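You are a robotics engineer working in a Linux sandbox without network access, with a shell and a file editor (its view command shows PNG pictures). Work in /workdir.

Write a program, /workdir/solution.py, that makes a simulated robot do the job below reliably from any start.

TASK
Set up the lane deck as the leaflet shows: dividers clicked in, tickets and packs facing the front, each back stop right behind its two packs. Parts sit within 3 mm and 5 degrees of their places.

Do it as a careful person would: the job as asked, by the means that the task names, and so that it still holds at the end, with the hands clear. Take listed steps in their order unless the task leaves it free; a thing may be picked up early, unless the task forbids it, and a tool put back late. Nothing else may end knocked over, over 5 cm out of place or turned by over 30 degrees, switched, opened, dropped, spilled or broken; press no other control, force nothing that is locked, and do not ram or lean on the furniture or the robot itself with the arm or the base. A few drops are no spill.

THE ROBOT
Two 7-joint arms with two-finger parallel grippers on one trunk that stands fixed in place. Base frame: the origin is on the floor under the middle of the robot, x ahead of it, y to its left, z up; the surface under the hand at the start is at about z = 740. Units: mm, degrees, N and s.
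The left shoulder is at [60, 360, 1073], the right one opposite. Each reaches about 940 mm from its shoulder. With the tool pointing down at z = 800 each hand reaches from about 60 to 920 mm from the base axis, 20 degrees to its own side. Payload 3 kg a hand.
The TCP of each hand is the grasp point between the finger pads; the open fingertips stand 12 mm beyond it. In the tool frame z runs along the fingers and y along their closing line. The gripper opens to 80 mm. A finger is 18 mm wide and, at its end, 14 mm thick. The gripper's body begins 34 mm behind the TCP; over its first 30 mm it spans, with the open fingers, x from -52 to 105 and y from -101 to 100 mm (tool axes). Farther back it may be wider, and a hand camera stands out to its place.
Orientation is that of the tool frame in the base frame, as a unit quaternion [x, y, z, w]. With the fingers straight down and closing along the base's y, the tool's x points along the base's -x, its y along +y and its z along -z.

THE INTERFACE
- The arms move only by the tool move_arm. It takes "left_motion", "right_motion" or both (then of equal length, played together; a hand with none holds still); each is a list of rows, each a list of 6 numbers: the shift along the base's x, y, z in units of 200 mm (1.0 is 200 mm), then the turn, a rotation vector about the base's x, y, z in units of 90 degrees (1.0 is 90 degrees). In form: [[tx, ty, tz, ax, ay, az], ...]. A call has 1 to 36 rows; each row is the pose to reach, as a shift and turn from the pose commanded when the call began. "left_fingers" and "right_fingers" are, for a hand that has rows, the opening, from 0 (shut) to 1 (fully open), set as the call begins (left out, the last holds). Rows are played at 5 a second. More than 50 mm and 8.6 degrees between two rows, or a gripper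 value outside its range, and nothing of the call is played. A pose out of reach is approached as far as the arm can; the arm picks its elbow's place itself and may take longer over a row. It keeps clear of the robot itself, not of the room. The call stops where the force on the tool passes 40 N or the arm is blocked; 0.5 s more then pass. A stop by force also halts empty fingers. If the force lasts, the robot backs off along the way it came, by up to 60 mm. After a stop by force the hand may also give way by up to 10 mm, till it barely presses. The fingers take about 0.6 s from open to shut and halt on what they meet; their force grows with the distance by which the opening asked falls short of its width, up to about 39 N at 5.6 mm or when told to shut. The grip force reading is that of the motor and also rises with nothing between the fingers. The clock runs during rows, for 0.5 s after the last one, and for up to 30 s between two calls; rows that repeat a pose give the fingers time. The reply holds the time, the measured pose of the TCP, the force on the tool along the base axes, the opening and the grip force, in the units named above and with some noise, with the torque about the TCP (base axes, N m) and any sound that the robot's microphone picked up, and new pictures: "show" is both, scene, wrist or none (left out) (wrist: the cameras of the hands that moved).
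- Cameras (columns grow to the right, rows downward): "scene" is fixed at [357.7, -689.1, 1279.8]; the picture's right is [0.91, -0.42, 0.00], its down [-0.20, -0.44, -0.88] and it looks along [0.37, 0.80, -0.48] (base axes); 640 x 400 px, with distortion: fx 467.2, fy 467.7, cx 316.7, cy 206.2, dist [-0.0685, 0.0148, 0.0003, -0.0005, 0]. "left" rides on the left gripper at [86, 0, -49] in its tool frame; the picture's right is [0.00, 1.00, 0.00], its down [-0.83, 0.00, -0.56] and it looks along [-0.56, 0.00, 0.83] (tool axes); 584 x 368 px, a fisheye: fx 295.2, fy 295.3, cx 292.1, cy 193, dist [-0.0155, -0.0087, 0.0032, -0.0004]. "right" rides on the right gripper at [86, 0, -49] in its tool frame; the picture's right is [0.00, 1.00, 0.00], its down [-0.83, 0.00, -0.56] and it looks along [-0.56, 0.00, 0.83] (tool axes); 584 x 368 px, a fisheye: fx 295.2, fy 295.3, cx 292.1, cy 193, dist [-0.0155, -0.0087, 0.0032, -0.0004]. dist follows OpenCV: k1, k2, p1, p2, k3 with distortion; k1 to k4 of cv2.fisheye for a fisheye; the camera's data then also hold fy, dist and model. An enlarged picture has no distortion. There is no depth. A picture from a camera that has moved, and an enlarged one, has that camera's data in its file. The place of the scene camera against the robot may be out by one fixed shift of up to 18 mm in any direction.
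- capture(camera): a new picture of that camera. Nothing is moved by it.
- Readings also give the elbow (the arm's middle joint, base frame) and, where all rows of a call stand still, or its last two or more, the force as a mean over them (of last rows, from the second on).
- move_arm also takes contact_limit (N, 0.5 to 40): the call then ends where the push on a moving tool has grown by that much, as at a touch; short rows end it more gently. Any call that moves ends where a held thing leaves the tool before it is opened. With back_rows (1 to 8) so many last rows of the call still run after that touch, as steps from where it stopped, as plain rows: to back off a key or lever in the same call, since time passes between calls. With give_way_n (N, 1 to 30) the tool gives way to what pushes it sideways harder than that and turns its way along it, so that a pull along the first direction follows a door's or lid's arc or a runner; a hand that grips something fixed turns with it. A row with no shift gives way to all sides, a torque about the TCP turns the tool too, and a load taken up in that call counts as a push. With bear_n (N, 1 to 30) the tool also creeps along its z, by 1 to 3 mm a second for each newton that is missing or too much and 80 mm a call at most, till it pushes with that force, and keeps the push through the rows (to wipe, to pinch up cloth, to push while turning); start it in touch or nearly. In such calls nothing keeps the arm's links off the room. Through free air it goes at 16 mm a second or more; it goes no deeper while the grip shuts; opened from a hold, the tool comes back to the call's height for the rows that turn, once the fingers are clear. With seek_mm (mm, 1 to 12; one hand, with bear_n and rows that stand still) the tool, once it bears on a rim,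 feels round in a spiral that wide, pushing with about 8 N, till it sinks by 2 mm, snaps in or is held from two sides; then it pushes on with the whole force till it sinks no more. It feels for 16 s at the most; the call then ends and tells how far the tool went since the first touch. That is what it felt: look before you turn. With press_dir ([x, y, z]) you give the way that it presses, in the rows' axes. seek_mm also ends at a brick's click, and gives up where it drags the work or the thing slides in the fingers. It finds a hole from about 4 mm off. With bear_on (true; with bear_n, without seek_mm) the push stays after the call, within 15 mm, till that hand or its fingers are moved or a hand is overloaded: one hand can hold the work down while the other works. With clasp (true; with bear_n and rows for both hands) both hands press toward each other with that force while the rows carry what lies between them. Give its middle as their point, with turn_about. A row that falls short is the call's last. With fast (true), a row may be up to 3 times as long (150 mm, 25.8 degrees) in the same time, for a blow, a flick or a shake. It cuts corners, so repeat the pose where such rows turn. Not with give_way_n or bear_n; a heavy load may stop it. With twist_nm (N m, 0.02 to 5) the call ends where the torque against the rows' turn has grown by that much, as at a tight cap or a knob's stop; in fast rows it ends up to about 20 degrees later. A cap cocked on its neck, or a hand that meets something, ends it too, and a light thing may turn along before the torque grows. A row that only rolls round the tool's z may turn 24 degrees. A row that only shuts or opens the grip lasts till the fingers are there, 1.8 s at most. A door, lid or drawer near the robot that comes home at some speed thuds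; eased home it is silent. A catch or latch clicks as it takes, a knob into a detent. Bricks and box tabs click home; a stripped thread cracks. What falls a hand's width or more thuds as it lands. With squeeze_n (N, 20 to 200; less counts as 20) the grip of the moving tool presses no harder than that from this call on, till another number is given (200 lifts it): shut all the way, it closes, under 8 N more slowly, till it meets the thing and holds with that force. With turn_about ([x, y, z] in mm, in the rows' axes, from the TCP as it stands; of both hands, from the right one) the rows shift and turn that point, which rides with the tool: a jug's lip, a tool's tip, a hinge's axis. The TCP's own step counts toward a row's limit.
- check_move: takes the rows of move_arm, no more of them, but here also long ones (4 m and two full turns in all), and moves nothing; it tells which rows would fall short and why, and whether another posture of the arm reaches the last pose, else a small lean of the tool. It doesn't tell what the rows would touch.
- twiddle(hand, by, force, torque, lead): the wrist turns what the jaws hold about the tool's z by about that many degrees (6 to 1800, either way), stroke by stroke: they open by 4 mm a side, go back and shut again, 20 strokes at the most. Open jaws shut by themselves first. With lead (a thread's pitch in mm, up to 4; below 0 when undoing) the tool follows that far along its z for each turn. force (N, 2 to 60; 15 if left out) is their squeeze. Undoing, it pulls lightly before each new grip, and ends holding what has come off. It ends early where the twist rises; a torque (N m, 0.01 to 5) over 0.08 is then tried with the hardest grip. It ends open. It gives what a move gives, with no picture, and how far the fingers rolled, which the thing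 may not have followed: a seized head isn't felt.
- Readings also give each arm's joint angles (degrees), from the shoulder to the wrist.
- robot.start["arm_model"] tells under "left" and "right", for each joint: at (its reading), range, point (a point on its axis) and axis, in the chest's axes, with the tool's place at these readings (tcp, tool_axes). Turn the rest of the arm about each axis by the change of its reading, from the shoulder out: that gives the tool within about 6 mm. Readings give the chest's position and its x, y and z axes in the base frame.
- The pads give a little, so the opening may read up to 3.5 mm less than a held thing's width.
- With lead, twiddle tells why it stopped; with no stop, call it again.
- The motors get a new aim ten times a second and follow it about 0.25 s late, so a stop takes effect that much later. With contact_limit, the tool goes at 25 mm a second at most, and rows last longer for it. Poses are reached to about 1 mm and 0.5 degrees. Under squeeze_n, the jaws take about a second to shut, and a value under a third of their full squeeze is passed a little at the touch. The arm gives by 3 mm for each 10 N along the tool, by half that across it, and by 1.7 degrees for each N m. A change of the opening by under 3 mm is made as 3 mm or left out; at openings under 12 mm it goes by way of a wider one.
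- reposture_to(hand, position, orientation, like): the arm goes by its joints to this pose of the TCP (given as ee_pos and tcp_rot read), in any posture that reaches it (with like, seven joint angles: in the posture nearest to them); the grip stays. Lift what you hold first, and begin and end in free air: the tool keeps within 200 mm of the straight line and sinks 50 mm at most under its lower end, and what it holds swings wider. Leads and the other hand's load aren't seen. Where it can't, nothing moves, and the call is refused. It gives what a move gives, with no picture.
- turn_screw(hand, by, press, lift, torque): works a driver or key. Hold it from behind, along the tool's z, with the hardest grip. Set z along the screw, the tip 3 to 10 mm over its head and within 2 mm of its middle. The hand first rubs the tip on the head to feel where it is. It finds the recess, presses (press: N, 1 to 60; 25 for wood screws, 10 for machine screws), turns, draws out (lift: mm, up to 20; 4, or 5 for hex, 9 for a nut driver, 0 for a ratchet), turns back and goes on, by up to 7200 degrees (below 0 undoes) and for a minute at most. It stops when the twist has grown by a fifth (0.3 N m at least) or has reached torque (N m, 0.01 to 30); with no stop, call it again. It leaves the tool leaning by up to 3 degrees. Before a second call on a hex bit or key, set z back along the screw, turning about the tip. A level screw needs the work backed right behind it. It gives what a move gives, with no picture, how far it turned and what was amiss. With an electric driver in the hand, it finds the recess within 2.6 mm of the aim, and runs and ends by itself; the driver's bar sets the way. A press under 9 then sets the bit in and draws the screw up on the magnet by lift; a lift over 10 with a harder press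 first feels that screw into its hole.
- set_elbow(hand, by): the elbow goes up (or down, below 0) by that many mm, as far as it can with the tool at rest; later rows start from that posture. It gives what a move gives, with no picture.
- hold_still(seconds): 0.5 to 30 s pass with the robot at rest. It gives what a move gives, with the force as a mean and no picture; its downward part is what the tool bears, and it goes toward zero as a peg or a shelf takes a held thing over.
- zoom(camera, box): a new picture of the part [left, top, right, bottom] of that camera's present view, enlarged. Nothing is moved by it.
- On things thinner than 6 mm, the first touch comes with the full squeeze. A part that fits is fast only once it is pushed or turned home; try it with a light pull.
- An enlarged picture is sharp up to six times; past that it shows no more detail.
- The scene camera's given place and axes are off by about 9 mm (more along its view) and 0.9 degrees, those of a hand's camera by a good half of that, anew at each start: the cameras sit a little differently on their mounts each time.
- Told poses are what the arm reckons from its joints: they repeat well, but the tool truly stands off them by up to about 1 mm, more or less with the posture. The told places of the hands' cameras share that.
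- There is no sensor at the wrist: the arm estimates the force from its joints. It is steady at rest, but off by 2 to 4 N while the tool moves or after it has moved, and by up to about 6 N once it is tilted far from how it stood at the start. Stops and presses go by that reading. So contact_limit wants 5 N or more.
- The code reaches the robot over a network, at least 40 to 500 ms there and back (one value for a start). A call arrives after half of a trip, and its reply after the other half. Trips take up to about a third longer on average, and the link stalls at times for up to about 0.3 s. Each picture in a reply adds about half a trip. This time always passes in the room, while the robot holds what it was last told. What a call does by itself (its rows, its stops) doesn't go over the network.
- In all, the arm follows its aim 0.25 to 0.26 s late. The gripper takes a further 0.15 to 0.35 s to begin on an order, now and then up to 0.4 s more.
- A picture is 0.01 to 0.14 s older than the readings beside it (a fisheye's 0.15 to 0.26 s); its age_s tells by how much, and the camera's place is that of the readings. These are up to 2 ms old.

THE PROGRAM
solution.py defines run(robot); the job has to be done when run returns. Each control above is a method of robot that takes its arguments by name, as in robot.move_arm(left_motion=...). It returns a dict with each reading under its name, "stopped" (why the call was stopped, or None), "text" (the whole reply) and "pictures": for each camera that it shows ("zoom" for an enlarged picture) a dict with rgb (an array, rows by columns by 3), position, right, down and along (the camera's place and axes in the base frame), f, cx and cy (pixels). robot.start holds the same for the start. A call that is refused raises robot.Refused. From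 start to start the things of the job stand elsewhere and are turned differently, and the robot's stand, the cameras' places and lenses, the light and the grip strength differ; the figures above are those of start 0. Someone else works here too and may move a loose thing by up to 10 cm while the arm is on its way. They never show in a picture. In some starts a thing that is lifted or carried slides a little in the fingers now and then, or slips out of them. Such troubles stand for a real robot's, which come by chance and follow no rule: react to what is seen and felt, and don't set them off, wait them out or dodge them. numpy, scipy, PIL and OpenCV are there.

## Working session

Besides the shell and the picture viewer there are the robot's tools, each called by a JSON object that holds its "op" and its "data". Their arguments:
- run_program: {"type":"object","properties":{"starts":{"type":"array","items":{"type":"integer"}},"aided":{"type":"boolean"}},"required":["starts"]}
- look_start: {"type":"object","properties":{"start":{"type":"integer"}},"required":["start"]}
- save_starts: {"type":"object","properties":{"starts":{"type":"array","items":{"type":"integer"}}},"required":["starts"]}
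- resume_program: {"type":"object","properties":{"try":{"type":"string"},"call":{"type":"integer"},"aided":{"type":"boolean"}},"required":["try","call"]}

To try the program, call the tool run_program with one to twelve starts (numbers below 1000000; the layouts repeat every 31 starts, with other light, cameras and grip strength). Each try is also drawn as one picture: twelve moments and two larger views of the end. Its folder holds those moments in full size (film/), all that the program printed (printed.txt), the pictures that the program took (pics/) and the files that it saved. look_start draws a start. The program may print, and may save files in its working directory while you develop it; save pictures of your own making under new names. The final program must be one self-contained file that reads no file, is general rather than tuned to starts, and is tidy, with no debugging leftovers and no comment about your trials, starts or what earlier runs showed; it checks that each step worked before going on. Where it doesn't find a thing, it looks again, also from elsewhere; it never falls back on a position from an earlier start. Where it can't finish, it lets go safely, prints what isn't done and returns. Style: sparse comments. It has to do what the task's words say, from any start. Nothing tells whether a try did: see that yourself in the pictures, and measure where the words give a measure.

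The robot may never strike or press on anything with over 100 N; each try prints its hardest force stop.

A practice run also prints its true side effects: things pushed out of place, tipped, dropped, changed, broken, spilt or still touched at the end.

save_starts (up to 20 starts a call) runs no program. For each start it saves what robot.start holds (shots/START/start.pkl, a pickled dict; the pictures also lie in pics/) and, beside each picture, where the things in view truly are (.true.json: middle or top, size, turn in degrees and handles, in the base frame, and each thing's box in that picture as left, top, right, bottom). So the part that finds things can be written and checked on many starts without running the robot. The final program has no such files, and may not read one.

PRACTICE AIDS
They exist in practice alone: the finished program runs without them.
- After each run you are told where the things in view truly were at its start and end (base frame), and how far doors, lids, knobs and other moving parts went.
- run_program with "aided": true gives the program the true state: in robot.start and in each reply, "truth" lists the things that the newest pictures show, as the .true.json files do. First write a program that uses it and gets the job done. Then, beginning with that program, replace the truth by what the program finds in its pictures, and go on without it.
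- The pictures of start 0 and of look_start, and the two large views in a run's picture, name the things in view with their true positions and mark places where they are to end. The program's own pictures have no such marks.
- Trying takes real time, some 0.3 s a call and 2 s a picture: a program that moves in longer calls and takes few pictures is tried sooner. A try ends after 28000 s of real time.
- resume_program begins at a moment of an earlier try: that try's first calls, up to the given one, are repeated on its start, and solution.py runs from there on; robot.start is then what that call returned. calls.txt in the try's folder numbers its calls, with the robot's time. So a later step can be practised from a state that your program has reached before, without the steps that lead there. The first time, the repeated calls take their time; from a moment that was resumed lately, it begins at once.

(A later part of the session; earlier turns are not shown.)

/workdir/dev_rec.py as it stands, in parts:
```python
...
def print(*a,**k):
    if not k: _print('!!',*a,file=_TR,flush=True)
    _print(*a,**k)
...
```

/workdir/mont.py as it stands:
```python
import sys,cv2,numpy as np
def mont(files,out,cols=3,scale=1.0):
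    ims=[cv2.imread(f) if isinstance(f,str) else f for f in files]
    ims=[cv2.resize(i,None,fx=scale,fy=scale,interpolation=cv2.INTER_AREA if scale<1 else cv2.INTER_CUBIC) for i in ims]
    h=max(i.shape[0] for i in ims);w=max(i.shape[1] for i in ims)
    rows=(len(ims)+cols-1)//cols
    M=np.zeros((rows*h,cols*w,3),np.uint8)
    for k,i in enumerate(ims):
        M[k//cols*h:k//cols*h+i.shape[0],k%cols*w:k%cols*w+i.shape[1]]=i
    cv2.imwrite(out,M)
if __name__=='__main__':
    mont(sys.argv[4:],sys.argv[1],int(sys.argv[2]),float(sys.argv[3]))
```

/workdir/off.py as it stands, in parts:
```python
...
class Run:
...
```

View /workdir/v/a.png

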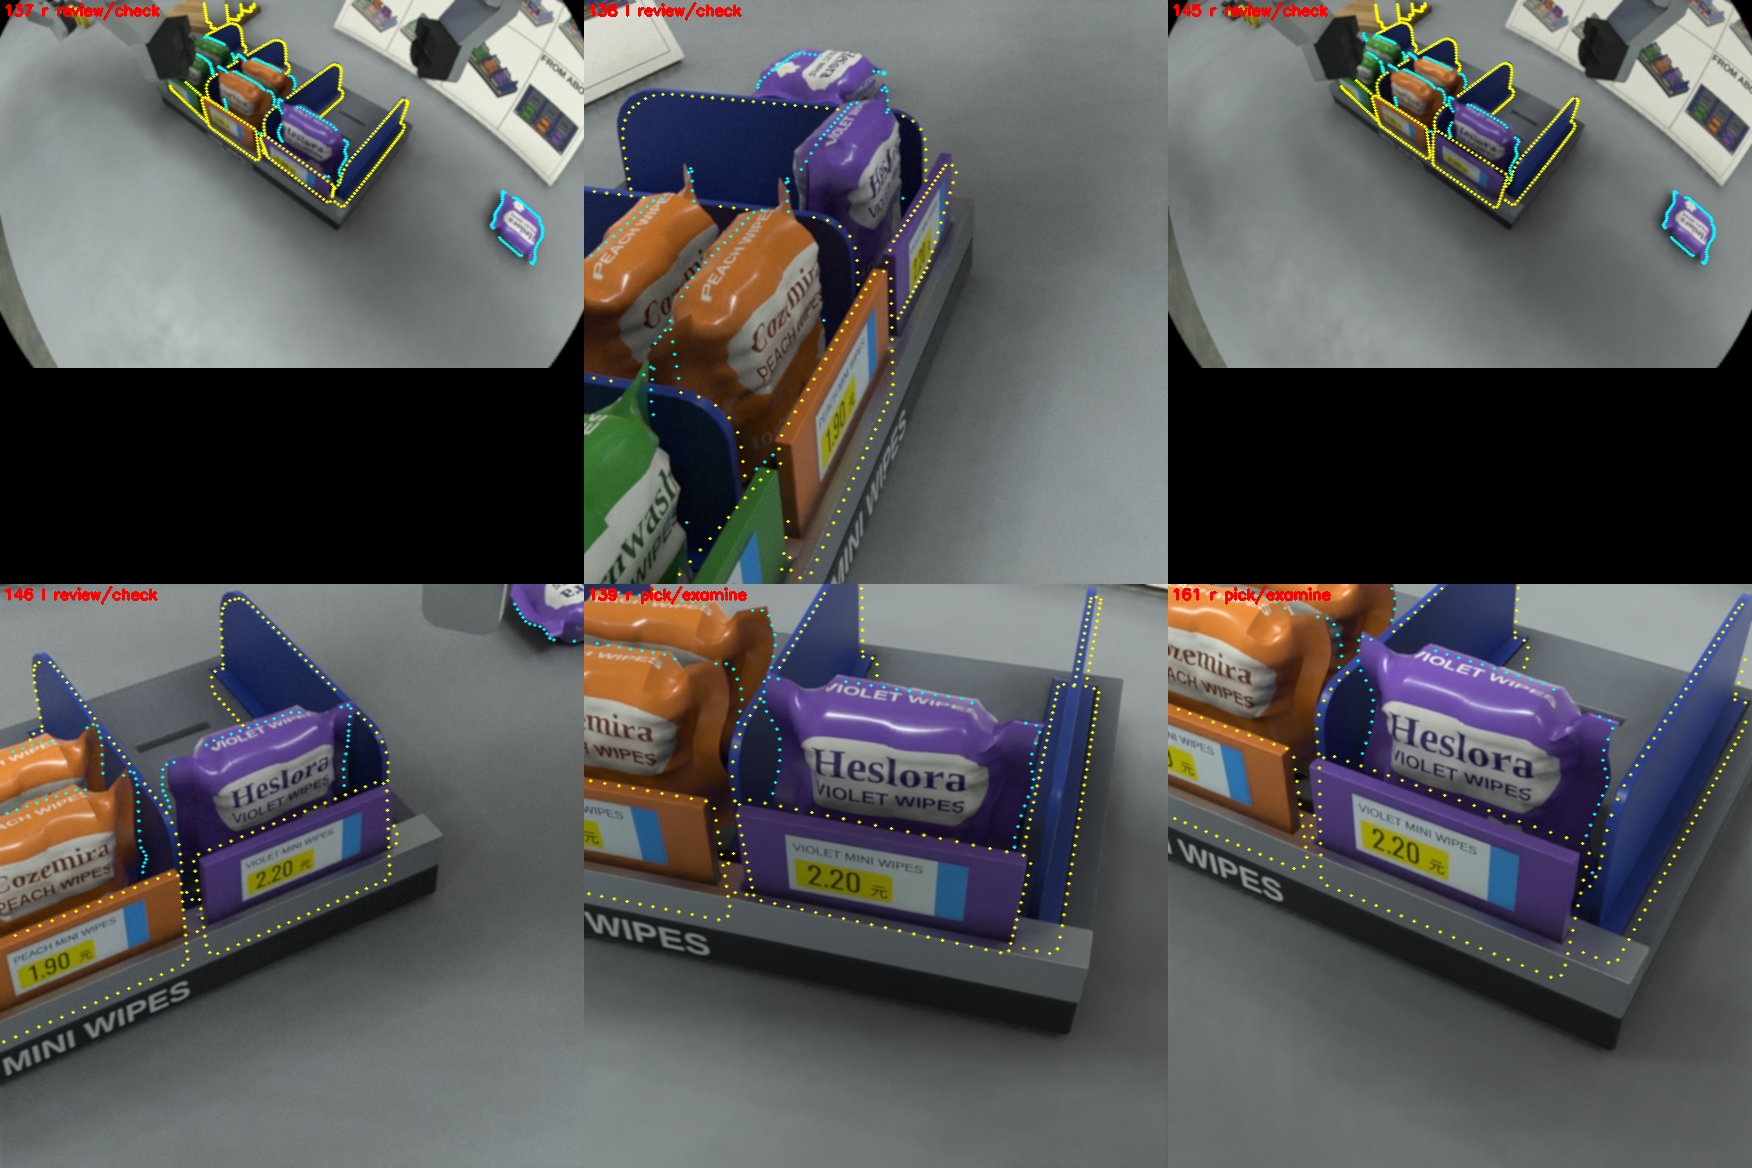

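```bash
cd /workdir && cut -c1-190 runs/033_start216/trace.txt | grep -v "deck \[\|elbow\|^    <\(green\|violet\|orange\|back\)\|^      <\(green\|violet\|orange\|back\)" | sed -n 1,175p
```

```text
begin 0 t=0
  survey t=53
    take_stock views[10, 11, 12, 13, 14, 15] (360, -600) (1010, 620) False t=87
      <divider [653.9 183.6 765.5] h4 u1.00>
      <divider [668.9 278.1 765.5] h33 u1.00>
      <divider [538.9 249.5 765.5] h-10 u1.00>
      <divider [578.9 376.7 765.5] h17 u1.00>
      rack <rack [827.1 203.4 748. ] h-95 u1.00> missing [] seated 0
pick <divider [538.9 249.5 765.5] h-10 u1.00> <divider [   0.  -120.    15.5] h0 u1.00> t=87
      confirm divider views[16] True [ 1.3 -0.8 -0.  -0.  -0.   0.4] 0.92 ERR [ 2.  -2.5 -0.5] y0.1 tilt0
  grasp left <divider [540.  248.5 765.5] h-10 u1.00> grip(w3 at[ 0.  0. 41.] in[ 0.  0. -1.])  t=114
      confirm divider views[17] True [-1.6  0.9 -0.  -0.   0.  -0.1] 0.97 ERR [ 0.6 -1.3 -0.5] y-0.0 tilt0
      confirm divider views[17, 16] True [ 1.3 -0.2  0.   0.   0.   0.1] 0.83 ERR [ 1.8 -1.7 -0.5] y0.1 tilt0
insert left <divider [   0.  -120.    15.5] h0 u1.00> t=131
  DROP <divider [654.2 -60.1 858.9] h-2 u1.00>
!! the divider slipped out of the left hand
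search [ 673.6 -111.1  860.9] t=141
  take_stock views[18, 19, 20, 21, 22] [ 483.6 -301.1] [863.6  78.9] t=166
      confirm divider views[18, 19, 20, 21, 22] False [0. 0. 0. 0. 0. 0.] 0.43 ERR [  8.5 -15.8 -13.3] y1.0 tilt2
      confirm divider views[18, 19, 20, 21, 22] False [0. 0. 0. 0. 0. 0.] 0.0 ERR [  8.4  64.2 -13.3] y1.0 tilt2
      confirm divider views[18, 19, 20, 21, 22] False [0. 0. 0. 0. 0. 0.] 0.0 ERR [  20.4 -136.8   16.7] y-4.0 tilt0
      confirm divider views[18, 19, 20, 21, 22] False [0. 0. 0. 0. 0. 0.] 0.07 ERR [ 20.4 -56.8  16.7] y-4.0 tilt0
    <divider [653.9 183.6 765.5] h4 u1.00>
    <divider [668.9 278.1 765.5] h33 u1.00>
    <divider [578.9 376.7 765.5] h17 u1.00>
    <divider [665.  -95.9 796.6] h-1 u1.00>
    rack <rack [827.1 203.4 748. ] h-95 u1.00> missing [] seated 0
pick <divider [665.  -95.9 796.6] h-1 u1.00> <divider [   0.  -120.    15.5] h0 u1.00> t=166
      confirm divider views[23] True [ 0.8 -1.   0.   0.  -0.  -0.2] 0.84 ERR [ 0.8 -1.9  0.6] y-0.5 tilt2
  grasp right <divider [665.8 -96.9 796.6] h-1 u1.00> grip(w3 at[ 0.  0. 41.] in[ 0.  0. -1.])  t=190
      confirm divider views[24] True [-2.3  0.9 -0.1 -0.   0.   0.3] 0.95 ERR [-1.5 -1.   0.6] y-0.2 tilt2
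      confirm divider views[24, 23] True [ 1.9 -0.2  0.1  0.  -0.  -0.1] 0.8 ERR [ 0.4 -1.2  0.6] y-0.2 tilt2
insert right <divider [   0.  -120.    15.5] h0 u1.00> t=210
      inspect views[25, 26] [-0.1 -0.6 -0.9  0.1  1.9  0.1] 0.78 ERR [ 1.1 -0.5 -0.2] y0.2 tilt2
      inspect views[27, 28] [ 0.2  0.4 -0.1 -0.  -0.4 -0. ] 0.73 ERR [ 0.1 -1.  -0.6] y0.1 tilt0
  ~ right stopped in row 8 (right hand): the force on the tool changed by as muc  short 3.6 F [1.0, -0.8, -0.3] gap 3.0
  ~ right  snap short 2.0 F [-2.6, -3.3, 13.4] gap 3.0
  click True
    confirm divider views[29, 30] True [-0.2  0.   0.6 -0.4  0.8 -0.9] 0.74 ERR [ 0.7 -0.6  0.3] y-0.8 tilt0
  CHECK divider 0.0 0.0 0.0 0.0 seated
pick <divider [578.9 376.7 765.5] h17 u1.00> <divider [  0.  -40.   15.5] h0 u1.00> t=240
      confirm divider views[31] True [ 0.7 -1.6  0.  -0.   0.  -0.5] 0.93 ERR [ 1.1 -2.7 -0.5] y-0.9 tilt0
  grasp left <divider [580.1 375.3 765.5] h16 u1.00> grip(w3 at[ 0.  0. 41.] in[ 0.  0. -1.])  t=246
      confirm divider views[32] True [-0.3  1.4 -0.  -0.   0.   0.4] 0.97 ERR [ 0.4 -1.5 -0.5] y-0.5 tilt0
      confirm divider views[32, 31] True [ 0.4 -0.2  0.   0.   0.  -0. ] 0.8 ERR [ 0.9 -1.6 -0.5] y-0.5 tilt0
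insert left <divider [  0.  -40.   15.5] h0 u1.00> t=265
  DROP <divider [611.  240.7 853.8] h11 u1.00>
!! the divider slipped out of the left hand
search [630.3 158.5 856.3] t=280
  take_stock views[33, 34, 35, 36, 37] [440.3 -31.5] [820.3 348.5] t=300
      confirm divider views[37, 36, 34, 35, 33] False [0. 0. 0. 0. 0. 0.] 0.22 ERR [ 6.9 -5.4 20.5] y-6.8 tilt97
      confirm divider views[36, 37, 35] False [0. 0. 0. 0. 0. 0.] 0.13 ERR [ 15.9 -38.9  20.5] y11.0 tilt97
      confirm divider views[33, 34, 35, 36, 37] False [0. 0. 0. 0. 0. 0.] 0.0 ERR [-0.2 79.  -1.3] y-0.0 tilt0
      confirm divider views[33, 34, 35, 36, 37] False [0. 0. 0. 0. 0. 0.] 0.0 ERR [  26.8 -140.    37.7] y-11.0 tilt97
      confirm divider views[33, 34, 35, 36, 37] False [0. 0. 0. 0. 0. 0.] 0.0 ERR [ 26.9 -60.   37.7] y-11.0 tilt97
    <divider [654.1 316.2 745. ] h22 u-0.12>
    <divider [602.  239.5 745. ] h22 u-0.12>
    <divider [647.2 187.8 745. ] h12 u-0.12>
    rack <rack [827.1 203.4 748. ] h-95 u1.00> missing [] seated 1
pick <divider [654.1 316.2 745. ] h22 u-0.12> <divider [  0.  -40.   15.5] h0 u1.00> t=300
      confirm divider views[38] True [ 0.9  0.  -0.1  0.  -0.1 -0. ] 0.66 ERR [ 2.  -0.6 -0. ] y-0.4 tilt97
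  grasp left <divider [655.  316.4 745. ] h22 u-0.12> grip(w52 at[28.  0. 26.] in[-0.3  1.   0. ])  t=333
      confirm divider views[39] True [ 1.7  0.  -0.1 -0.  -0.1 -0. ] 0.89 ERR [ 3.6 -0.1 -0. ] y-0.2 tilt97
      confirm divider views[39, 38] True [-1.5 -0.   0.1 -0.   0.1  0. ] 0.73 ERR [ 2.2 -0.5 -0. ] y-0.4 tilt97
hand_over left grip(w3 at[-26.   0.  41.] in[ 0.  0. -1.]) t=352
    inspect views[40, 41] [-2.4 -1.   0.7 -0.6 -0.2 -0.8] 0.57 ERR [ 0.1 -1.9 -0. ] y11.9 tilt47
insert right <divider [  0.  -40.   15.5] h0 u1.00> t=382
      inspect views[42, 43] [ 2.3 -0.6 -1.1 -0.1  0.3 -0.1] 0.89 ERR [ 1.2 -0.4 -0.5] y0.2 tilt0
      inspect views[44, 45] [-0.2  0.1 -0.1 -0.  -0.1  0.1] 0.88 ERR [ 0.4 -0.2 -0.4] y0.2 tilt0
  ~ right stopped in row 8 (right hand): the force on the tool changed by as muc  short 3.5 F [1.5, -0.7, -0.1] gap 3.0
  ~ right  snap short 1.4 F [-8.5, -7.2, 29.6] gap 3.0
  click True
    confirm divider views[46, 47] True [-0.2  0.   0.5 -0.4 -0.3  0. ] 0.7 ERR [ 0.9 -0.8  0.2] y0.0 tilt0
  CHECK divider 0.0 0.0 0.0 0.0 seated
pick <divider [602.  239.5 745. ] h22 u-0.12> <divider [ 0.  40.  15.5] h0 u1.00> t=433
      confirm divider views[48] True [ 0.8  0.1 -0.6 -0.   0.2  0. ] 0.82 ERR [ 2.  -0.8 -0. ] y0.4 tilt97
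  ~ left stopped in row 20 (left hand): the force on the tool changed by as muc  short 5.1 F [0.3, 1.1, 1.6] gap 0.0
  ~ left   short 2.5 F [0.8, 0.8, -1.4] gap 0.0
!! the divider first had to be drawn clear
search [590.5 260.9 745. ] t=458
  take_stock views[49, 50, 51, 52, 53] [400.5  70.9] [780.5 450.9] t=488
    <divider [589.  260.5 745. ] h21 u-0.12>
    <divider [647.  187.8 745. ] h12 u-0.12>
    rack <rack [827.1 203.4 748. ] h-95 u1.00> missing [] seated 2
pick <divider [589.  260.5 745. ] h21 u-0.12> <divider [ 0.  40.  15.5] h0 u1.00> t=488
      confirm divider views[54] True [ 1.2  0.1 -0.5  0.  -0.2 -0. ] 0.78 ERR [ 1.2 -0.5 -0. ] y0.4 tilt97
  grasp left <divider [590.2 260.5 745. ] h21 u-0.12> grip(w52 at[28.  0. 26.] in[-0.3  1.   0. ])  t=502
      confirm divider views[55] True [ 1.   0.  -0.2 -0.  -0.  -0. ] 0.88 ERR [ 2.2 -0.3 -0. ] y0.4 tilt97
      confirm divider views[55, 54] True [-0.9 -0.   0.1 -0.   0.   0. ] 0.81 ERR [ 1.3 -0.6 -0. ] y0.4 tilt97
hand_over left grip(w3 at[-26.   0.  41.] in[ 0.  0. -1.]) t=525
    inspect views[56, 57] [-2.8 -0.9  1.1  0.  -0.4 -0.3] 0.6 ERR [ 0.1 -1.6 -0.8] y11.2 tilt45
insert right <divider [ 0.  40.  15.5] h0 u1.00> t=555
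  DROP <divider [658.   33.5 861. ] h0 u1.00>
!! the divider slipped out of the right hand
search [673.9  49.  860.8] t=573
  take_stock views[58, 59, 60, 61, 62] [ 483.9 -141. ] [863.9 239. ] t=597
      confirm divider views[58, 59, 60, 61, 62] False [0. 0. 0. 0. 0. 0.] 0.33 ERR [  5.7   6.8 -13.3] y-1.0 tilt2
      confirm divider views[58, 59, 60, 61, 62] False [0. 0. 0. 0. 0. 0.] 0.0 ERR [ 26.7 -60.2  37.7] y-11.0 tilt97
    <divider [647.2 187.4 745. ] h11 u-0.12>
    <divider [667.3  40.9 792.7] h-178 u1.00>
    rack <rack [827.1 203.4 748. ] h-95 u1.00> missing [] seated 2
pick <divider [667.3  40.9 792.7] h-178 u1.00> <divider [ 0.  40.  15.5] h0 u1.00> t=597
      confirm divider views[63] True [-0.5  4.3  0.  -0.  -0.   2.2] 0.77 ERR [-0.1 -5.3 -3.3] y3.1 tilt2
  grasp right <divider [667.9  36.7 792.7] h-176 u1.00> grip(w3 at[ 0.  0. 41.] in[ 0.  0. -1.])  t=619
      confirm divider views[64] True [ 0.7 -5.1  0.   0.  -0.  -2.7] 0.8 ERR [-1.2 -0.3 -3.3] y0.4 tilt2
insert right <divider [ 0.  40.  15.5] h0 u1.00> t=641
      inspect views[65, 66] [ 1.6 -0.2  3.5 -0.1 -2.   0.1] 0.83 ERR [ 0.7 -0.2 -0.6] y0.4 tilt2
      inspect views[67, 68] [ 0.  -0.1  0.3  0.  -0.4 -0. ] 0.8 ERR [ 0.4 -0.2 -0.1] y-0.1 tilt0
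  ~ right   short 3.1 F [1.5, 1.5, 5.0] gap 3.0
  ~ right  snap short 1.5 F [-5.0, -2.8, 17.2] gap 3.0
  click True
~ right   short 5.4 F [1.5, 0.2, -2.6] gap 15.0
    confirm divider views[69, 70] True [ 0.5 -0.9  1.9 -0.9 -0.5 -0.2] 0.64 ERR [ 1.2 -0.8  1.9] y0.0 tilt0
  CHECK divider 0.0 0.0 0.0 0.0 seated
pick <divider [647.2 187.4 745. ] h11 u-0.12> <divider [  0.  120.   15.5] h0 u1.00> t=682
      confirm divider views[71] True [ 1.1 -0.1  0.5 -0.  -0.  -0. ] 0.81 ERR [ 1.1 -0.9 -0. ] y0.5 tilt97
  grasp left <divider [648.1 188.1 745. ] h11 u-0.12> grip(w52 at[28.  0. 26.] in[0. 1. 0.])  t=686
      confirm divider views[72] True [ 0.7  0.  -0.3  0.  -0.1 -0. ] 0.76 ERR [ 1.8 -1.  -0. ] y0.6 tilt97
      confirm divider views[72, 71] True [-0.6 -0.   0.1 -0.   0.   0. ] 0.76 ERR [ 1.2 -1.  -0. ] y0.6 tilt97
    ~ left   short 3.8 F [-0.9, -0.4, 5.6] gap 8.3
    ~ left   short 5.6 F [0.2, 1.2, -0.6] gap 67.7
!! the left hand missed the divider
search [648.2 188.  745. ] t=712
  take_stock views[73, 74, 75, 76, 77] [458.2  -2. ] [838.2 378. ] t=737
      confirm divider views[75, 76, 73, 77, 74] False [0. 0. 0. 0. 0. 0.] 0.27 ERR [  6.2 -20.   -0. ] y0.6 tilt97
      confirm divider views[73, 74, 75, 76, 77] False [0. 0. 0. 0. 0. 0.] 0.0 ERR [ 0.1 79.3 -1.3] y-0.1 tilt0
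    <divider [642.  207.6 745. ] h11 u-0.12>
    rack <rack [827.1 203.4 748. ] h-95 u1.00> missing [] seated 3
pick <divider [642.  207.6 745. ] h11 u-0.12> <divider [  0.  120.   15.5] h0 u1.00> t=737
      confirm divider views[78] True [ 1.2  0.  -0.4  0.  -0.2 -0. ] 0.67 ERR [ 1.2 -0.5 -0. ] y0.5 tilt97
  grasp left <divider [643.2 207.5 745. ] h12 u-0.12> grip(w52 at[28.  0. 26.] in[-0.3  1.   0. ])  t=765
      confirm divider views[79] True [-1.6  0.  -0.3  0.   0.1  0. ] 0.88 ERR [-0.3 -1.1 -0. ] y0.4 tilt97
      confirm divider views[79, 78] True [ 1.  -0.   0.2  0.  -0.  -0. ] 0.71 ERR [ 0.7 -0.8 -0. ] y0.5 tilt97
hand_over left grip(w3 at[ 5.5  0.  42.5] in[ 0.5  0.  -0.9]) t=792
  ~ left stopped in row 4 (left hand): the held thing left the tool; the comman  short 0.5 F [1.0, 0.6, -0.7] gap 26.6
!! the divider slipped out of the left hand
search [508.3  -7.3 834.3] t=802
  take_stock views[80, 81, 82, 83, 84] [ 318.3 -197.3] [698.3 182.7] t=832
      confirm divider views[80, 81, 82, 83, 84] False [0. 0. 0. 0. 0. 0.] 0.0 ERR [-0.6 79.7 -1.3] y-0.0 tilt0
    <divider [494.5 -38.4 745. ] h134 u-0.12>
    rack <rack [827.1 203.4 748. ] h-95 u1.00> missing [] seated 3
pick <divider [494.5 -38.4 745. ] h134 u-0.12> <divider [  0.  120.   15.5] h0 u1.00> t=832
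      confirm divider views[85] True [ 0.5  0.  -0.2  0.  -0.  -0. ] 0.79 ERR [-0.7  0.1 -0. ] y-0.5 tilt97
  grasp right <divider [494.3 -37.9 745. ] h134 u-0.12> grip(w52 at[28.  0. 26.] in[-0.3  1.   0. ])  t=854
      confirm divider views[86] True [-0.4  0.  -0.2  0.  -0.1 -0. ] 0.91 ERR [-0.2 -0.1 -0. ] y-0.4 tilt97
      confirm divider views[86, 85] True [ 0.2 -0.   0.1  0.   0.   0. ] 0.84 ERR [-0.4 -0.1 -0. ] y-0.4 tilt97
hand_over right grip(w3 at[-26.   0.  41.] in[ 0.  0. -1.]) t=876
  ~ right stopped in row 22 (right hand): the held thing left the tool; the comm  short 9.1 F [1.8, 0.6, -0.1] gap 22.1
!! the divider slipped out of the right hand
search [484.3 -24.9 816.8] t=883
  take_stock views[87, 88, 89, 90, 91] [ 294.3 -214.9] [674.3 165.1] t=902
      confirm divider views[87, 88, 89, 90, 91] False [0. 0. 0. 0. 0. 0.] 0.0 ERR [-0.9 79.8 -1.3] y-0.0 tilt0
    <divider [534.3 -63.6 745. ] h36 u-0.12>
    rack <rack [827.1 203.4 748. ] h-95 u1.00> missing [] seated 3
pick <divider [534.3 -63.6 745. ] h36 u-0.12> <divider [  0.  120.   15.5] h0 u1.00> t=902
      confirm divider views[92] True [ 0.5 -0.1 -0.4 -0.  -0.1  0. ] 0.83 ERR [ 0.5  0.  -0. ] y-0.3 tilt97
  grasp left <divider [534.5 -63.  745. ] h36 u-0.12> grip(w52 at[-28.  -0.  26.] in[ 0.3 -1.   0. ])  t=923
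      confirm divider views[93] True [-1.3  0.1  0.8  0.   0.1 -0. ] 0.93 ERR [-0.1 -1.4 -0. ] y-0.2 tilt97
      confirm divider views[93, 92] True [ 1.1 -0.  -0.3  0.   0.  -0. ] 0.72 ERR [ 0.6 -0.5 -0. ] y-0.2 tilt97
hand_over left grip(w3 at[26.  0. 41.] in[ 0.  0. -1.]) t=953
    inspect views[94, 95] [ 0.3  0.1  0.7  0.3 -0.1 -0.1] 0.49 ERR [ 0.1 -0.8  0.1] y14.1 tilt52
put_down right <divider [  0.  120.   15.5] h0 u1.00> t=986
  ~ right stopped in row 12 (right hand): the force on the tool changed by as mu  short 5.9 F [1.8, -0.3, 0.5] gap 3.0
pick <divider [480.    0.  765.5] h90 u1.00> <divider [  0.  120.   15.5] h0 u1.00> t=1004
      confirm divider views[96] True [-1.4 -2.3  0.  -0.   0.   0.3] 0.89 ERR [ 2.3 -0.4 -0.5] y0.3 tilt0
  grasp left <divider [482.3  -1.4 765.5] h90 u1.00> grip(w3 at[ 0.  0. 41.] in[ 0.  0. -1.])  t=1017
      confirm divider views[97] True [-0.5  1.4 -0.   0.  -0.  -0. ] 0.96 ERR [ 0.9 -0.9 -0.5] y0.2 tilt0
      confirm divider views[97, 96] True [ 0.5 -0.4  0.   0.   0.  -0.2] 0.75 ERR [ 1.3 -0.4 -0.5] y0.0 tilt0
insert left <divider [  0.  120.   15.5] h0 u1.00> t=1036
  DROP <divider [608.4  85.  843.9] h30 u1.00>
!! the divider slipped out of the left hand
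search [658.  118.4 856.4] t=1042
  take_stock views[98, 99, 100, 101, 102] [468.  -71.6] [848.  308.4] t=1063
      confirm divider views[98, 99, 100, 101, 102] False [0. 0. 0. 0. 0. 0.] 0.02 ERR [ 31.2  26.1 -14.3] y-23.1 tilt3
    <divider [643.9 100.9 796.7] h23 u1.00>
```

```bash
cd /workdir && awk '/DROP <back stop/{f=1} f' runs/033_start206/trace.txt | cut -c1-180 | grep -v "deck \[\|elbow" | head -130; grep -B12 -A3 "no way there" runs/033_start208/trace.txt | cut -c1-220 | head -60
```

```text
  DROP <back stop [687.8  99.5 903.1] h-84 u1.00>
!! the back stop slipped out of the left hand
search [639.5  31.5 904.4] t=1780
  take_stock views[176, 177, 178, 179, 180] [ 449.5 -158.5] [829.5 221.5] t=1803
      confirm back stop views[176, 177, 178, 179, 180] False [0. 0. 0. 0. 0. 0.] 0.21 ERR [-38.7 -85.8  28.8] y-0.1 tilt90
      confirm back stop views[176, 177, 178, 179, 180] False [0. 0. 0. 0. 0. 0.] 0.33 ERR [-38.5  -5.8  28.8] y-0.1 tilt90
      confirm back stop views[176, 177, 178, 179, 180] False [0. 0. 0. 0. 0. 0.] 0.29 ERR [-38.3  74.2  28.8] y-0.1 tilt90
    <back stop [775.2 231.6 788. ] h-67 u1.00>
    <back stop [813.4 247.8 788. ] h112 u1.00>
    <back stop [659.9  65.7 768.3] h90 u-0.00>
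    rack <rack [785.3 306.4 748. ] h-66 u1.00> missing [] seated 13
slide_rack [39.5 -3.2 -0. ] t=1803
      confirm back stop views[181] True [  -0.4    0.6    0.     0.1    1.8 -179. ] 0.82 ERR [-1.1 -0.1 -0. ] y-0.1 tilt0
  grasp left <back stop [774.9 231.9 788. ] h114 u1.00> grip(w3 at[ 0.   0.  81.5] in[ 0.  0. -1.])  t=1824
      confirm rack views[182] True [-1.8  0.2 -0.  -0.   0.   0.1] 0.95 
      confirm back stop views[182, 181] True [ 0.  -0.6  0.  -0.5 -0.  -0.9] 0.87 ERR [-0.9  0.  -0. ] y-1.0 tilt0
    match rack views[183] 0.93 [-1.4 -0.6 -0.  -0.   0.   0.1]
pick <back stop [659.9  65.7 768.3] h90 u-0.00> <back stop [  0. -80.  32.] h-90 u1.00> t=1848
      confirm back stop views[184] True [-1.2  0.  -0.6  0.  -0.1 -0. ] 0.77 ERR [-0.5 -1.6 -1.7] y-0.3 tilt90
  ~ left stopped in row 21 (left hand): the force on the tool changed by as muc  short 6.3 F [2.2, 0.8, 0.7] gap 0.0
!! the back stop first had to be drawn clear
search [680.5  64.4 768.3] t=1877
  take_stock views[185, 186, 187, 188, 189] [ 490.5 -125.6] [870.5 254.4] t=1896
    <back stop [850.1 244.8 788. ] h116 u1.00>
    <back stop [678.9  65.2 768.3] h89 u-0.00>
    <back stop [814.2 228.1 788.5] h112 u1.00>
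    rack <rack [823.7 305.7 748. ] h-66 u1.00> missing [] seated 13
pick <back stop [678.9  65.2 768.3] h89 u-0.00> <back stop [  0. -80.  32.] h-90 u1.00> t=1896
      confirm back stop views[190] True [ -0.4   0.   -0.3  -0.5  -0.  180. ] 0.81 ERR [-0.8 -0.5 -1.7] y-0.4 tilt90
  grasp left <back stop [679.2  64.5 768.3] h-90 u0.00> grip(w46 at[ 0. -0. 24.] in[ 0.  -1.   0.3])  t=1902
      confirm back stop views[191] True [-0.9 -0.   0.8 -0.  -0.2 -0. ] 0.91 ERR [-1.6  0.6 -1.7] y-0.5 tilt90
      confirm back stop views[191, 190] True [ 0.7  0.  -0.6 -0.   0.2 -0. ] 0.75 ERR [-1.  -0.3 -1.7] y-0.3 tilt90
hand_over left grip(w3 at[ 0.   0.  81.5] in[ 0.  0. -1.]) t=1923
    inspect views[192, 193] [-0.6  1.2  0.1  4.1 -0.1  0.2] 0.88 ERR [-1.3 -0.3 -1.2] y-0.1 tilt57
insert right <back stop [  0. -80.  32.] h-90 u1.00> t=1953
      inspect views[194, 195] [ 1.1  1.   0.1  0.6 -0.4  0.3] 0.77 ERR [-0.3  0.2 -1.2] y-0.1 tilt1
      inspect views[196, 197] [-0.7  0.2 -1.1  0.1  1.   0.1] 0.83 ERR [-1.1 -0.1 -1.9] y0.0 tilt1
  ~ right stopped in row 7 (right hand): the force on the tool changed by as muc  short 10.1 F [0.9, -0.1, 1.1] gap 3.4
  ~ right   short 10.4 F [-0.5, -4.9, 10.2] gap 3.4
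~ right   short 5.5 F [2.0, 0.7, 1.3] gap 6.7
    confirm back stop views[198, 199] True [-0.3  0.6  0.6  0.3 -0.5  0.8] 0.81 ERR [-0.7  0.3 -1.9] y0.3 tilt0
  CHECK back stop 0.0 0.0 0.0 0.0 seated
pick <back stop [850.1 244.8 788. ] h116 u1.00> <back stop [ 0.  0. 32.] h-90 u1.00> t=2006
      confirm back stop views[200] True [  1.5  -0.4   0.   -0.    0.9 178.8] 0.79 ERR [-1.5  0.2 -0. ] y0.4 tilt0
  grasp left <back stop [849.5 246.2 788. ] h-66 u1.00> grip(w3 at[ 0.6  0.  81.6] in[ 0.3  0.  -1. ])  t=2011
      confirm rack views[201] True [ 0.   0.3 -0.  -0.   0.  -0.2] 0.93 
      confirm back stop views[201, 200] True [ 1.4  1.3  0.   0.2  0.  -0.5] 0.73 ERR [ 0.1 -0.7 -0. ] y-0.1 tilt0
insert left <back stop [ 0.  0. 32.] h-90 u1.00> t=2029
      inspect views[202, 203] [-1.6 -1.1 -2.7 -0.6  1.2 -0.6] 0.84 ERR [-0.1  0.1 -2. ] y-0.8 tilt0
      inspect views[204, 205] [ 0.2  1.   0.3  0.3 -0.4 -0.2] 0.89 ERR [-0.   0.2 -1.2] y-0.9 tilt1
  ~ left stopped in row 7 (left hand): the force on the tool changed by as much  short 9.6 F [1.0, -0.1, 0.6] gap 3.4
  ~ left   short 9.4 F [-0.2, -6.6, 9.8] gap 3.4
~ left   short 6.3 F [1.4, -0.6, 0.1] gap 6.5
    confirm back stop views[206, 207] True [-0.9 -1.8  1.  -2.   1.2 -0.5] 0.9 ERR [-0.9  0.6 -1. ] y-1.3 tilt2
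  CHECK back stop 0.0 0.0 0.0 0.0 seated
pick <back stop [814.2 228.1 788.5] h112 u1.00> <back stop [ 0. 80. 32.] h-90 u1.00> t=2095
      confirm back stop views[208] True [-0.1  0.   0.  -1.7  0.   2.3] 0.85 ERR [-2.  -0.4  0.5] y1.2 tilt0
  grasp left <back stop [813.  227.6 788.5] h114 u1.00> grip(w3 at[ 0.   0.  81.5] in[ 0.  0. -1.])  t=2104
      confirm rack views[209] True [ 0.5 -0.5 -0.  -0.   0.   0.3] 0.95 
      confirm back stop views[209, 208] True [-0.1 -1.  -0.   0.9  0.  -2.3] 0.84 ERR [-0.4  0.1  0.5] y-1.1 tilt0
insert left <back stop [ 0. 80. 32.] h-90 u1.00> t=2124
      inspect views[210, 211] [ 1.2  0.4 -1.3  0.4 -1.3 -0.5] 0.79 ERR [-0.7 -0.4 -0.7] y-0.5 tilt0
      inspect views[212, 213] [-0.1  0.   0.  -0.2  0.4 -0.1] 0.88 ERR [-0.7 -0.1 -1.6] y-1.1 tilt1
  ~ left stopped in row 7 (left hand): the force on the tool changed by as much  short 8.7 F [1.0, 0.8, -1.3] gap 3.4
  ~ left   short 8.6 F [-2.4, 1.3, 7.2] gap 3.4
~ left   short 3.2 F [0.5, -0.6, 0.1] gap 6.7
    confirm back stop views[214, 215] True [ 0.2  1.8  0.9  2.7 -0.6  0.1] 0.86 ERR [-0.7  0.1 -0.8] y-1.2 tilt3
  CHECK back stop 0.0 0.0 0.0 0.0 seated
audit t=2178
    match violet price fence views[216, 217] 0.59 [-0.   1.1  1.8  4.8]
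    match orange price fence views[216, 217] 0.95 [-0.8 -0.   0.1  0.8]
    match green price fence views[216, 217] 0.85 [-1.3  0.2 -0.4  0.7]
    match violet pack views[216, 217] 0.81 [-3.   0.8  0.8  0.5]
    match orange pack views[216, 217] 0.66 [-0.8 -0.9  0.7  1. ]
    match green pack views[216, 217] 0.72 [-0.1  0.7  1.1  0.3]
    match violet pack views[216, 217] 0.83 [-4.8 -0.7  0.9  1. ]
    match orange pack views[216, 217] 0.75 [-2.2 -0.2  0.5  0.9]
    match green pack views[216, 217] 0.87 [-0.9  1.6  0.1  0.5]
    match back stop views[216, 217] 0.82 [-2.3  0.   0.4  3.2]
    match back stop views[216, 217] 0.81 [-0.7  0.3  0.4  1.2]
    match back stop views[216, 217] 0.81 [1.3 0.8 0.7 1.7]
review <violet pack [602.6 -19.8 794.8] h-89 u1.00> <violet pack [-18. -80.  28.] h-90 u1.00> t=2198
      confirm violet pack views[218, 219] True [ 0.5 -1.   1.2  0.   0.5  0.8] 0.58 ERR [0.4 0.2 0. ] y1.4 tilt0
    CHECK violet pack -4.1 -0.5 0.0 1.5 NOT SEATED
pick <violet pack [601.4 -20.5 794.8] h-89 u1.00> <violet pack [-18. -80.  28.] h-90 u1.00> t=2206
      confirm violet pack views[220] True [-0.6  0.3  0.   0.   0.  -1. ] 0.87 ERR [ 0.7  1.1 -1.2] y0.4 tilt0
!! no hand can get at the violet pack
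search [601.7 -19.9 794.8] t=2213
  take_stock views[221, 222, 223, 224, 225] [ 411.7 -209.9] [791.7 170.1] t=2237
    <violet pack [601.5 -20.9 794.8] h-90 u1.00>
    rack <rack [823.8 305.1 748. ] h-66 u1.00> missing [] seated 15
!! Not in place: violet pack
!! real 2855 sim 2243.8 looks 226
      deck [-0.1 -0.1  0.1] 0.93 [0.5, 0.6]
      confirm green pack views[120, 121] True [ 0.5 -0.   0.3 -0.1 -0.5 -0.5] 0.5 ERR [ 0.8  0.  -0. ] y-0.6 tilt0
    CHECK green pack -0.7 -0.5 0.0 0.5 seated
pick <orange pack [ 456.4 -240.3  768. ] h-75 u1.00> <orange pack [-18.   0.  28.] h-90 u1.00> t=923
      elbow right [-31.8, -77.6, 64.4] [-31.8, -77.5, 64.3]
      confirm orange pack views[122] True [-0.7  0.3  0.   0.   0.  -0.5] 0.88 ERR [ 0.5  1.5 -0. ] y-0.1 tilt0
  grasp right <orange pack [ 456.5 -239.5  768. ] h-75 u1.00> grip(w26 at[ 2.3  0.  47.3] in[ 0.3  0.  -1. ])  t=929
      elbow right [-64.5, -61.1, 99.1] [-91.4, -10.4, 115.5]
      confirm orange pack views[123] True [ 1.6 -0.3  0.   0.   0.   0.7] 0.71 ERR [ 0.7 -0.1 -0. ] y0.6 tilt0
      confirm orange pack views[123, 122] True [-1.4  0.1  0.   0.   0.  -0. ] 0.82 ERR [0.4 1.3 0. ] y0.5 tilt0
insert right <orange pack [-18.   0.  28.] h-90 u1.00> t=948
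  unwind t=948
!! it found no way there; nothing moved
insert right <orange pack [-18.   0.  28.] h-90 u1.00> t=951
  unwind t=951
!! it found no way there; nothing moved
insert right <orange pack [-18.   0.  28.] h-90 u1.00> t=952
  unwind t=952
!! it found no way there; nothing moved
put_down right t=953
  unwind t=953
!! it found no way there; nothing moved
insert right <orange pack [-18.   0.  28.] h-90 u1.00> t=955
  unwind t=955
!! it found no way there; nothing moved
insert right <orange pack [-18.   0.  28.] h-90 u1.00> t=956
  unwind t=956
!! it found no way there; nothing moved
put_down right t=957
  unwind t=957
!! it found no way there; nothing moved
insert right <orange pack [-18.   0.  28.] h-90 u1.00> t=958
  unwind t=958
!! it found no way there; nothing moved
insert right <orange pack [-18.   0.  28.] h-90 u1.00> t=960
  unwind t=960
!! it found no way there; nothing moved
put_down right t=961
  unwind t=961
!! it found no way there; nothing moved
insert right <orange pack [-18.   0.  28.] h-90 u1.00> t=962
  unwind t=962
      deck [0.  0.  0.1] 0.94 [0.3, 0.4]
```

```bash
cd /workdir && cat > t52.py <<'E'
from off import *
R=Run(sys.argv[1]); key=sys.argv[2]; last=None
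for n,r in enumerate(R.R):
    T=sorted([(tuple(np.round(t['centre'],1)),t['tilt']) for t in r['truth'] or [] if key in t['name']])
    if T and T!=last and n>=int(sys.argv[3]): print(n,r['tag'],[(list(map(float,a)),b) for a,b in T], None if r['state']['deck'] is None else r['state']['deck'][:3,3].round(1))
    last=T
E
python3 t52.py 033_start206 "violet mini" 150; python3 t52.py 033_start206 "divider" 190 | cut -c1-230; grep -n "CHECK\|match" runs/033_start206/trace.txt | sed -n 1,70p | cut -c1-120
```

```text
198 check [([575.0, -19.0, 796.0], 0), ([601.0, -21.0, 796.0], 0)] [623.3  60.2 766.8]
130:  CHECK divider 0.0 0.0 0.0 0.0 seated
147:  CHECK divider 0.0 0.0 0.0 0.0 seated
164:  CHECK divider 0.0 0.0 0.0 0.0 seated
181:  CHECK divider 0.0 0.0 0.0 0.0 seated
187:    match rack views[71] 0.95 [ 1.   0.5 -0.  -0.   0.   0.5]
201:  CHECK violet price fence 0.0 0.0 0.0 0.0 seated
215:  CHECK orange price fence 0.0 0.0 0.0 0.0 seated
229:  CHECK green price fence 0.0 0.0 0.0 0.0 seated
232:    match violet price fence views[96, 97] 0.97 [ 0.6  0.2 -0.4  0.3]
233:    match orange price fence views[96, 97] 0.96 [ 0.6  0.1 -0.   0.4]
234:    match green price fence views[96, 97] 0.89 [ 0.2  0.2 -0.4  0.3]
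273:  CHECK violet pack 0.6 0.2 0.0 1.7 seated
286:  CHECK orange pack 0.2 -1.0 0.0 0.3 seated
301:  CHECK green pack 1.1 1.4 0.0 0.2 seated
305:    match violet price fence views[124, 125] 0.95 [ 0.3  0.2 -0.1  0.7]
306:    match orange price fence views[124, 125] 0.9 [ 0.5 -0.   0.1  0.7]
307:    match green price fence views[124, 125] 0.83 [-0.1  0.3 -0.1  0.8]
308:    match violet pack views[124, 125] 0.83 [1.1 0.7 1.3 0.8]
309:    match orange pack views[124, 125] 0.7 [ 0.3 -0.7  0.7  1.1]
310:    match green pack views[124, 125] 0.75 [1.1 0.7 0.9 0.4]
323:  CHECK violet pack 24.3 0.5 0.0 0.0 NOT SEATED
327:    CHECK violet pack -0.4 -0.1 0.0 0.7 seated
395:  CHECK orange pack 22.7 -0.1 0.0 1.2 NOT SEATED
399:    CHECK orange pack -1.0 -1.0 0.0 0.0 seated
413:  CHECK green pack 23.2 0.7 0.0 1.1 NOT SEATED
417:    CHECK green pack 1.1 1.4 0.0 0.0 seated
421:    match violet price fence views[170, 171] 0.56 [0.1 1.1 1.8 4.6]
422:    match orange price fence views[170, 171] 0.89 [-0.7  0.  -0.1  0.6]
423:    match green price fence views[170, 171] 0.85 [-0.9  0.3 -0.5  0.9]
424:    match violet pack views[170, 171] 0.81 [-2.9  0.8  0.8  0.6]
425:    match orange pack views[170, 171] 0.63 [-0.7 -0.9  0.8  0.9]
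426:    match green pack views[170, 171] 0.73 [0.2 0.7 1.1 0.8]
427:    match violet pack views[170, 171] 0.79 [-4.5 -1.4  0.8  1.5]
428:    match orange pack views[170, 171] 0.7 [-1.7 -0.3  0.4  0.5]
429:    match green pack views[170, 171] 0.89 [-0.7  1.6  0.1  0.5]
433:    CHECK violet pack -3.1 0.0 0.0 0.7 seated
458:    match rack views[183] 0.93 [-1.4 -0.6 -0.  -0.   0.   0.1]
488:  CHECK back stop 0.0 0.0 0.0 0.0 seated
504:  CHECK back stop 0.0 0.0 0.0 0.0 seated
522:  CHECK back stop 0.0 0.0 0.0 0.0 seated
526:    match violet price fence views[216, 217] 0.59 [-0.   1.1  1.8  4.8]
527:    match orange price fence views[216, 217] 0.95 [-0.8 -0.   0.1  0.8]
528:    match green price fence views[216, 217] 0.85 [-1.3  0.2 -0.4  0.7]
529:    match violet pack views[216, 217] 0.81 [-3.   0.8  0.8  0.5]
530:    match orange pack views[216, 217] 0.66 [-0.8 -0.9  0.7  1. ]
531:    match green pack views[216, 217] 0.72 [-0.1  0.7  1.1  0.3]
532:    match violet pack views[216, 217] 0.83 [-4.8 -0.7  0.9  1. ]
533:    match orange pack views[216, 217] 0.75 [-2.2 -0.2  0.5  0.9]
534:    match green pack views[216, 217] 0.87 [-0.9  1.6  0.1  0.5]
535:    match back stop views[216, 217] 0.82 [-2.3  0.   0.4  3.2]
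536:    match back stop views[216, 217] 0.81 [-0.7  0.3  0.4  1.2]
537:    match back stop views[216, 217] 0.81 [1.3 0.8 0.7 1.7]
541:    CHECK violet pack -4.1 -0.5 0.0 1.5 NOT SEATED
```

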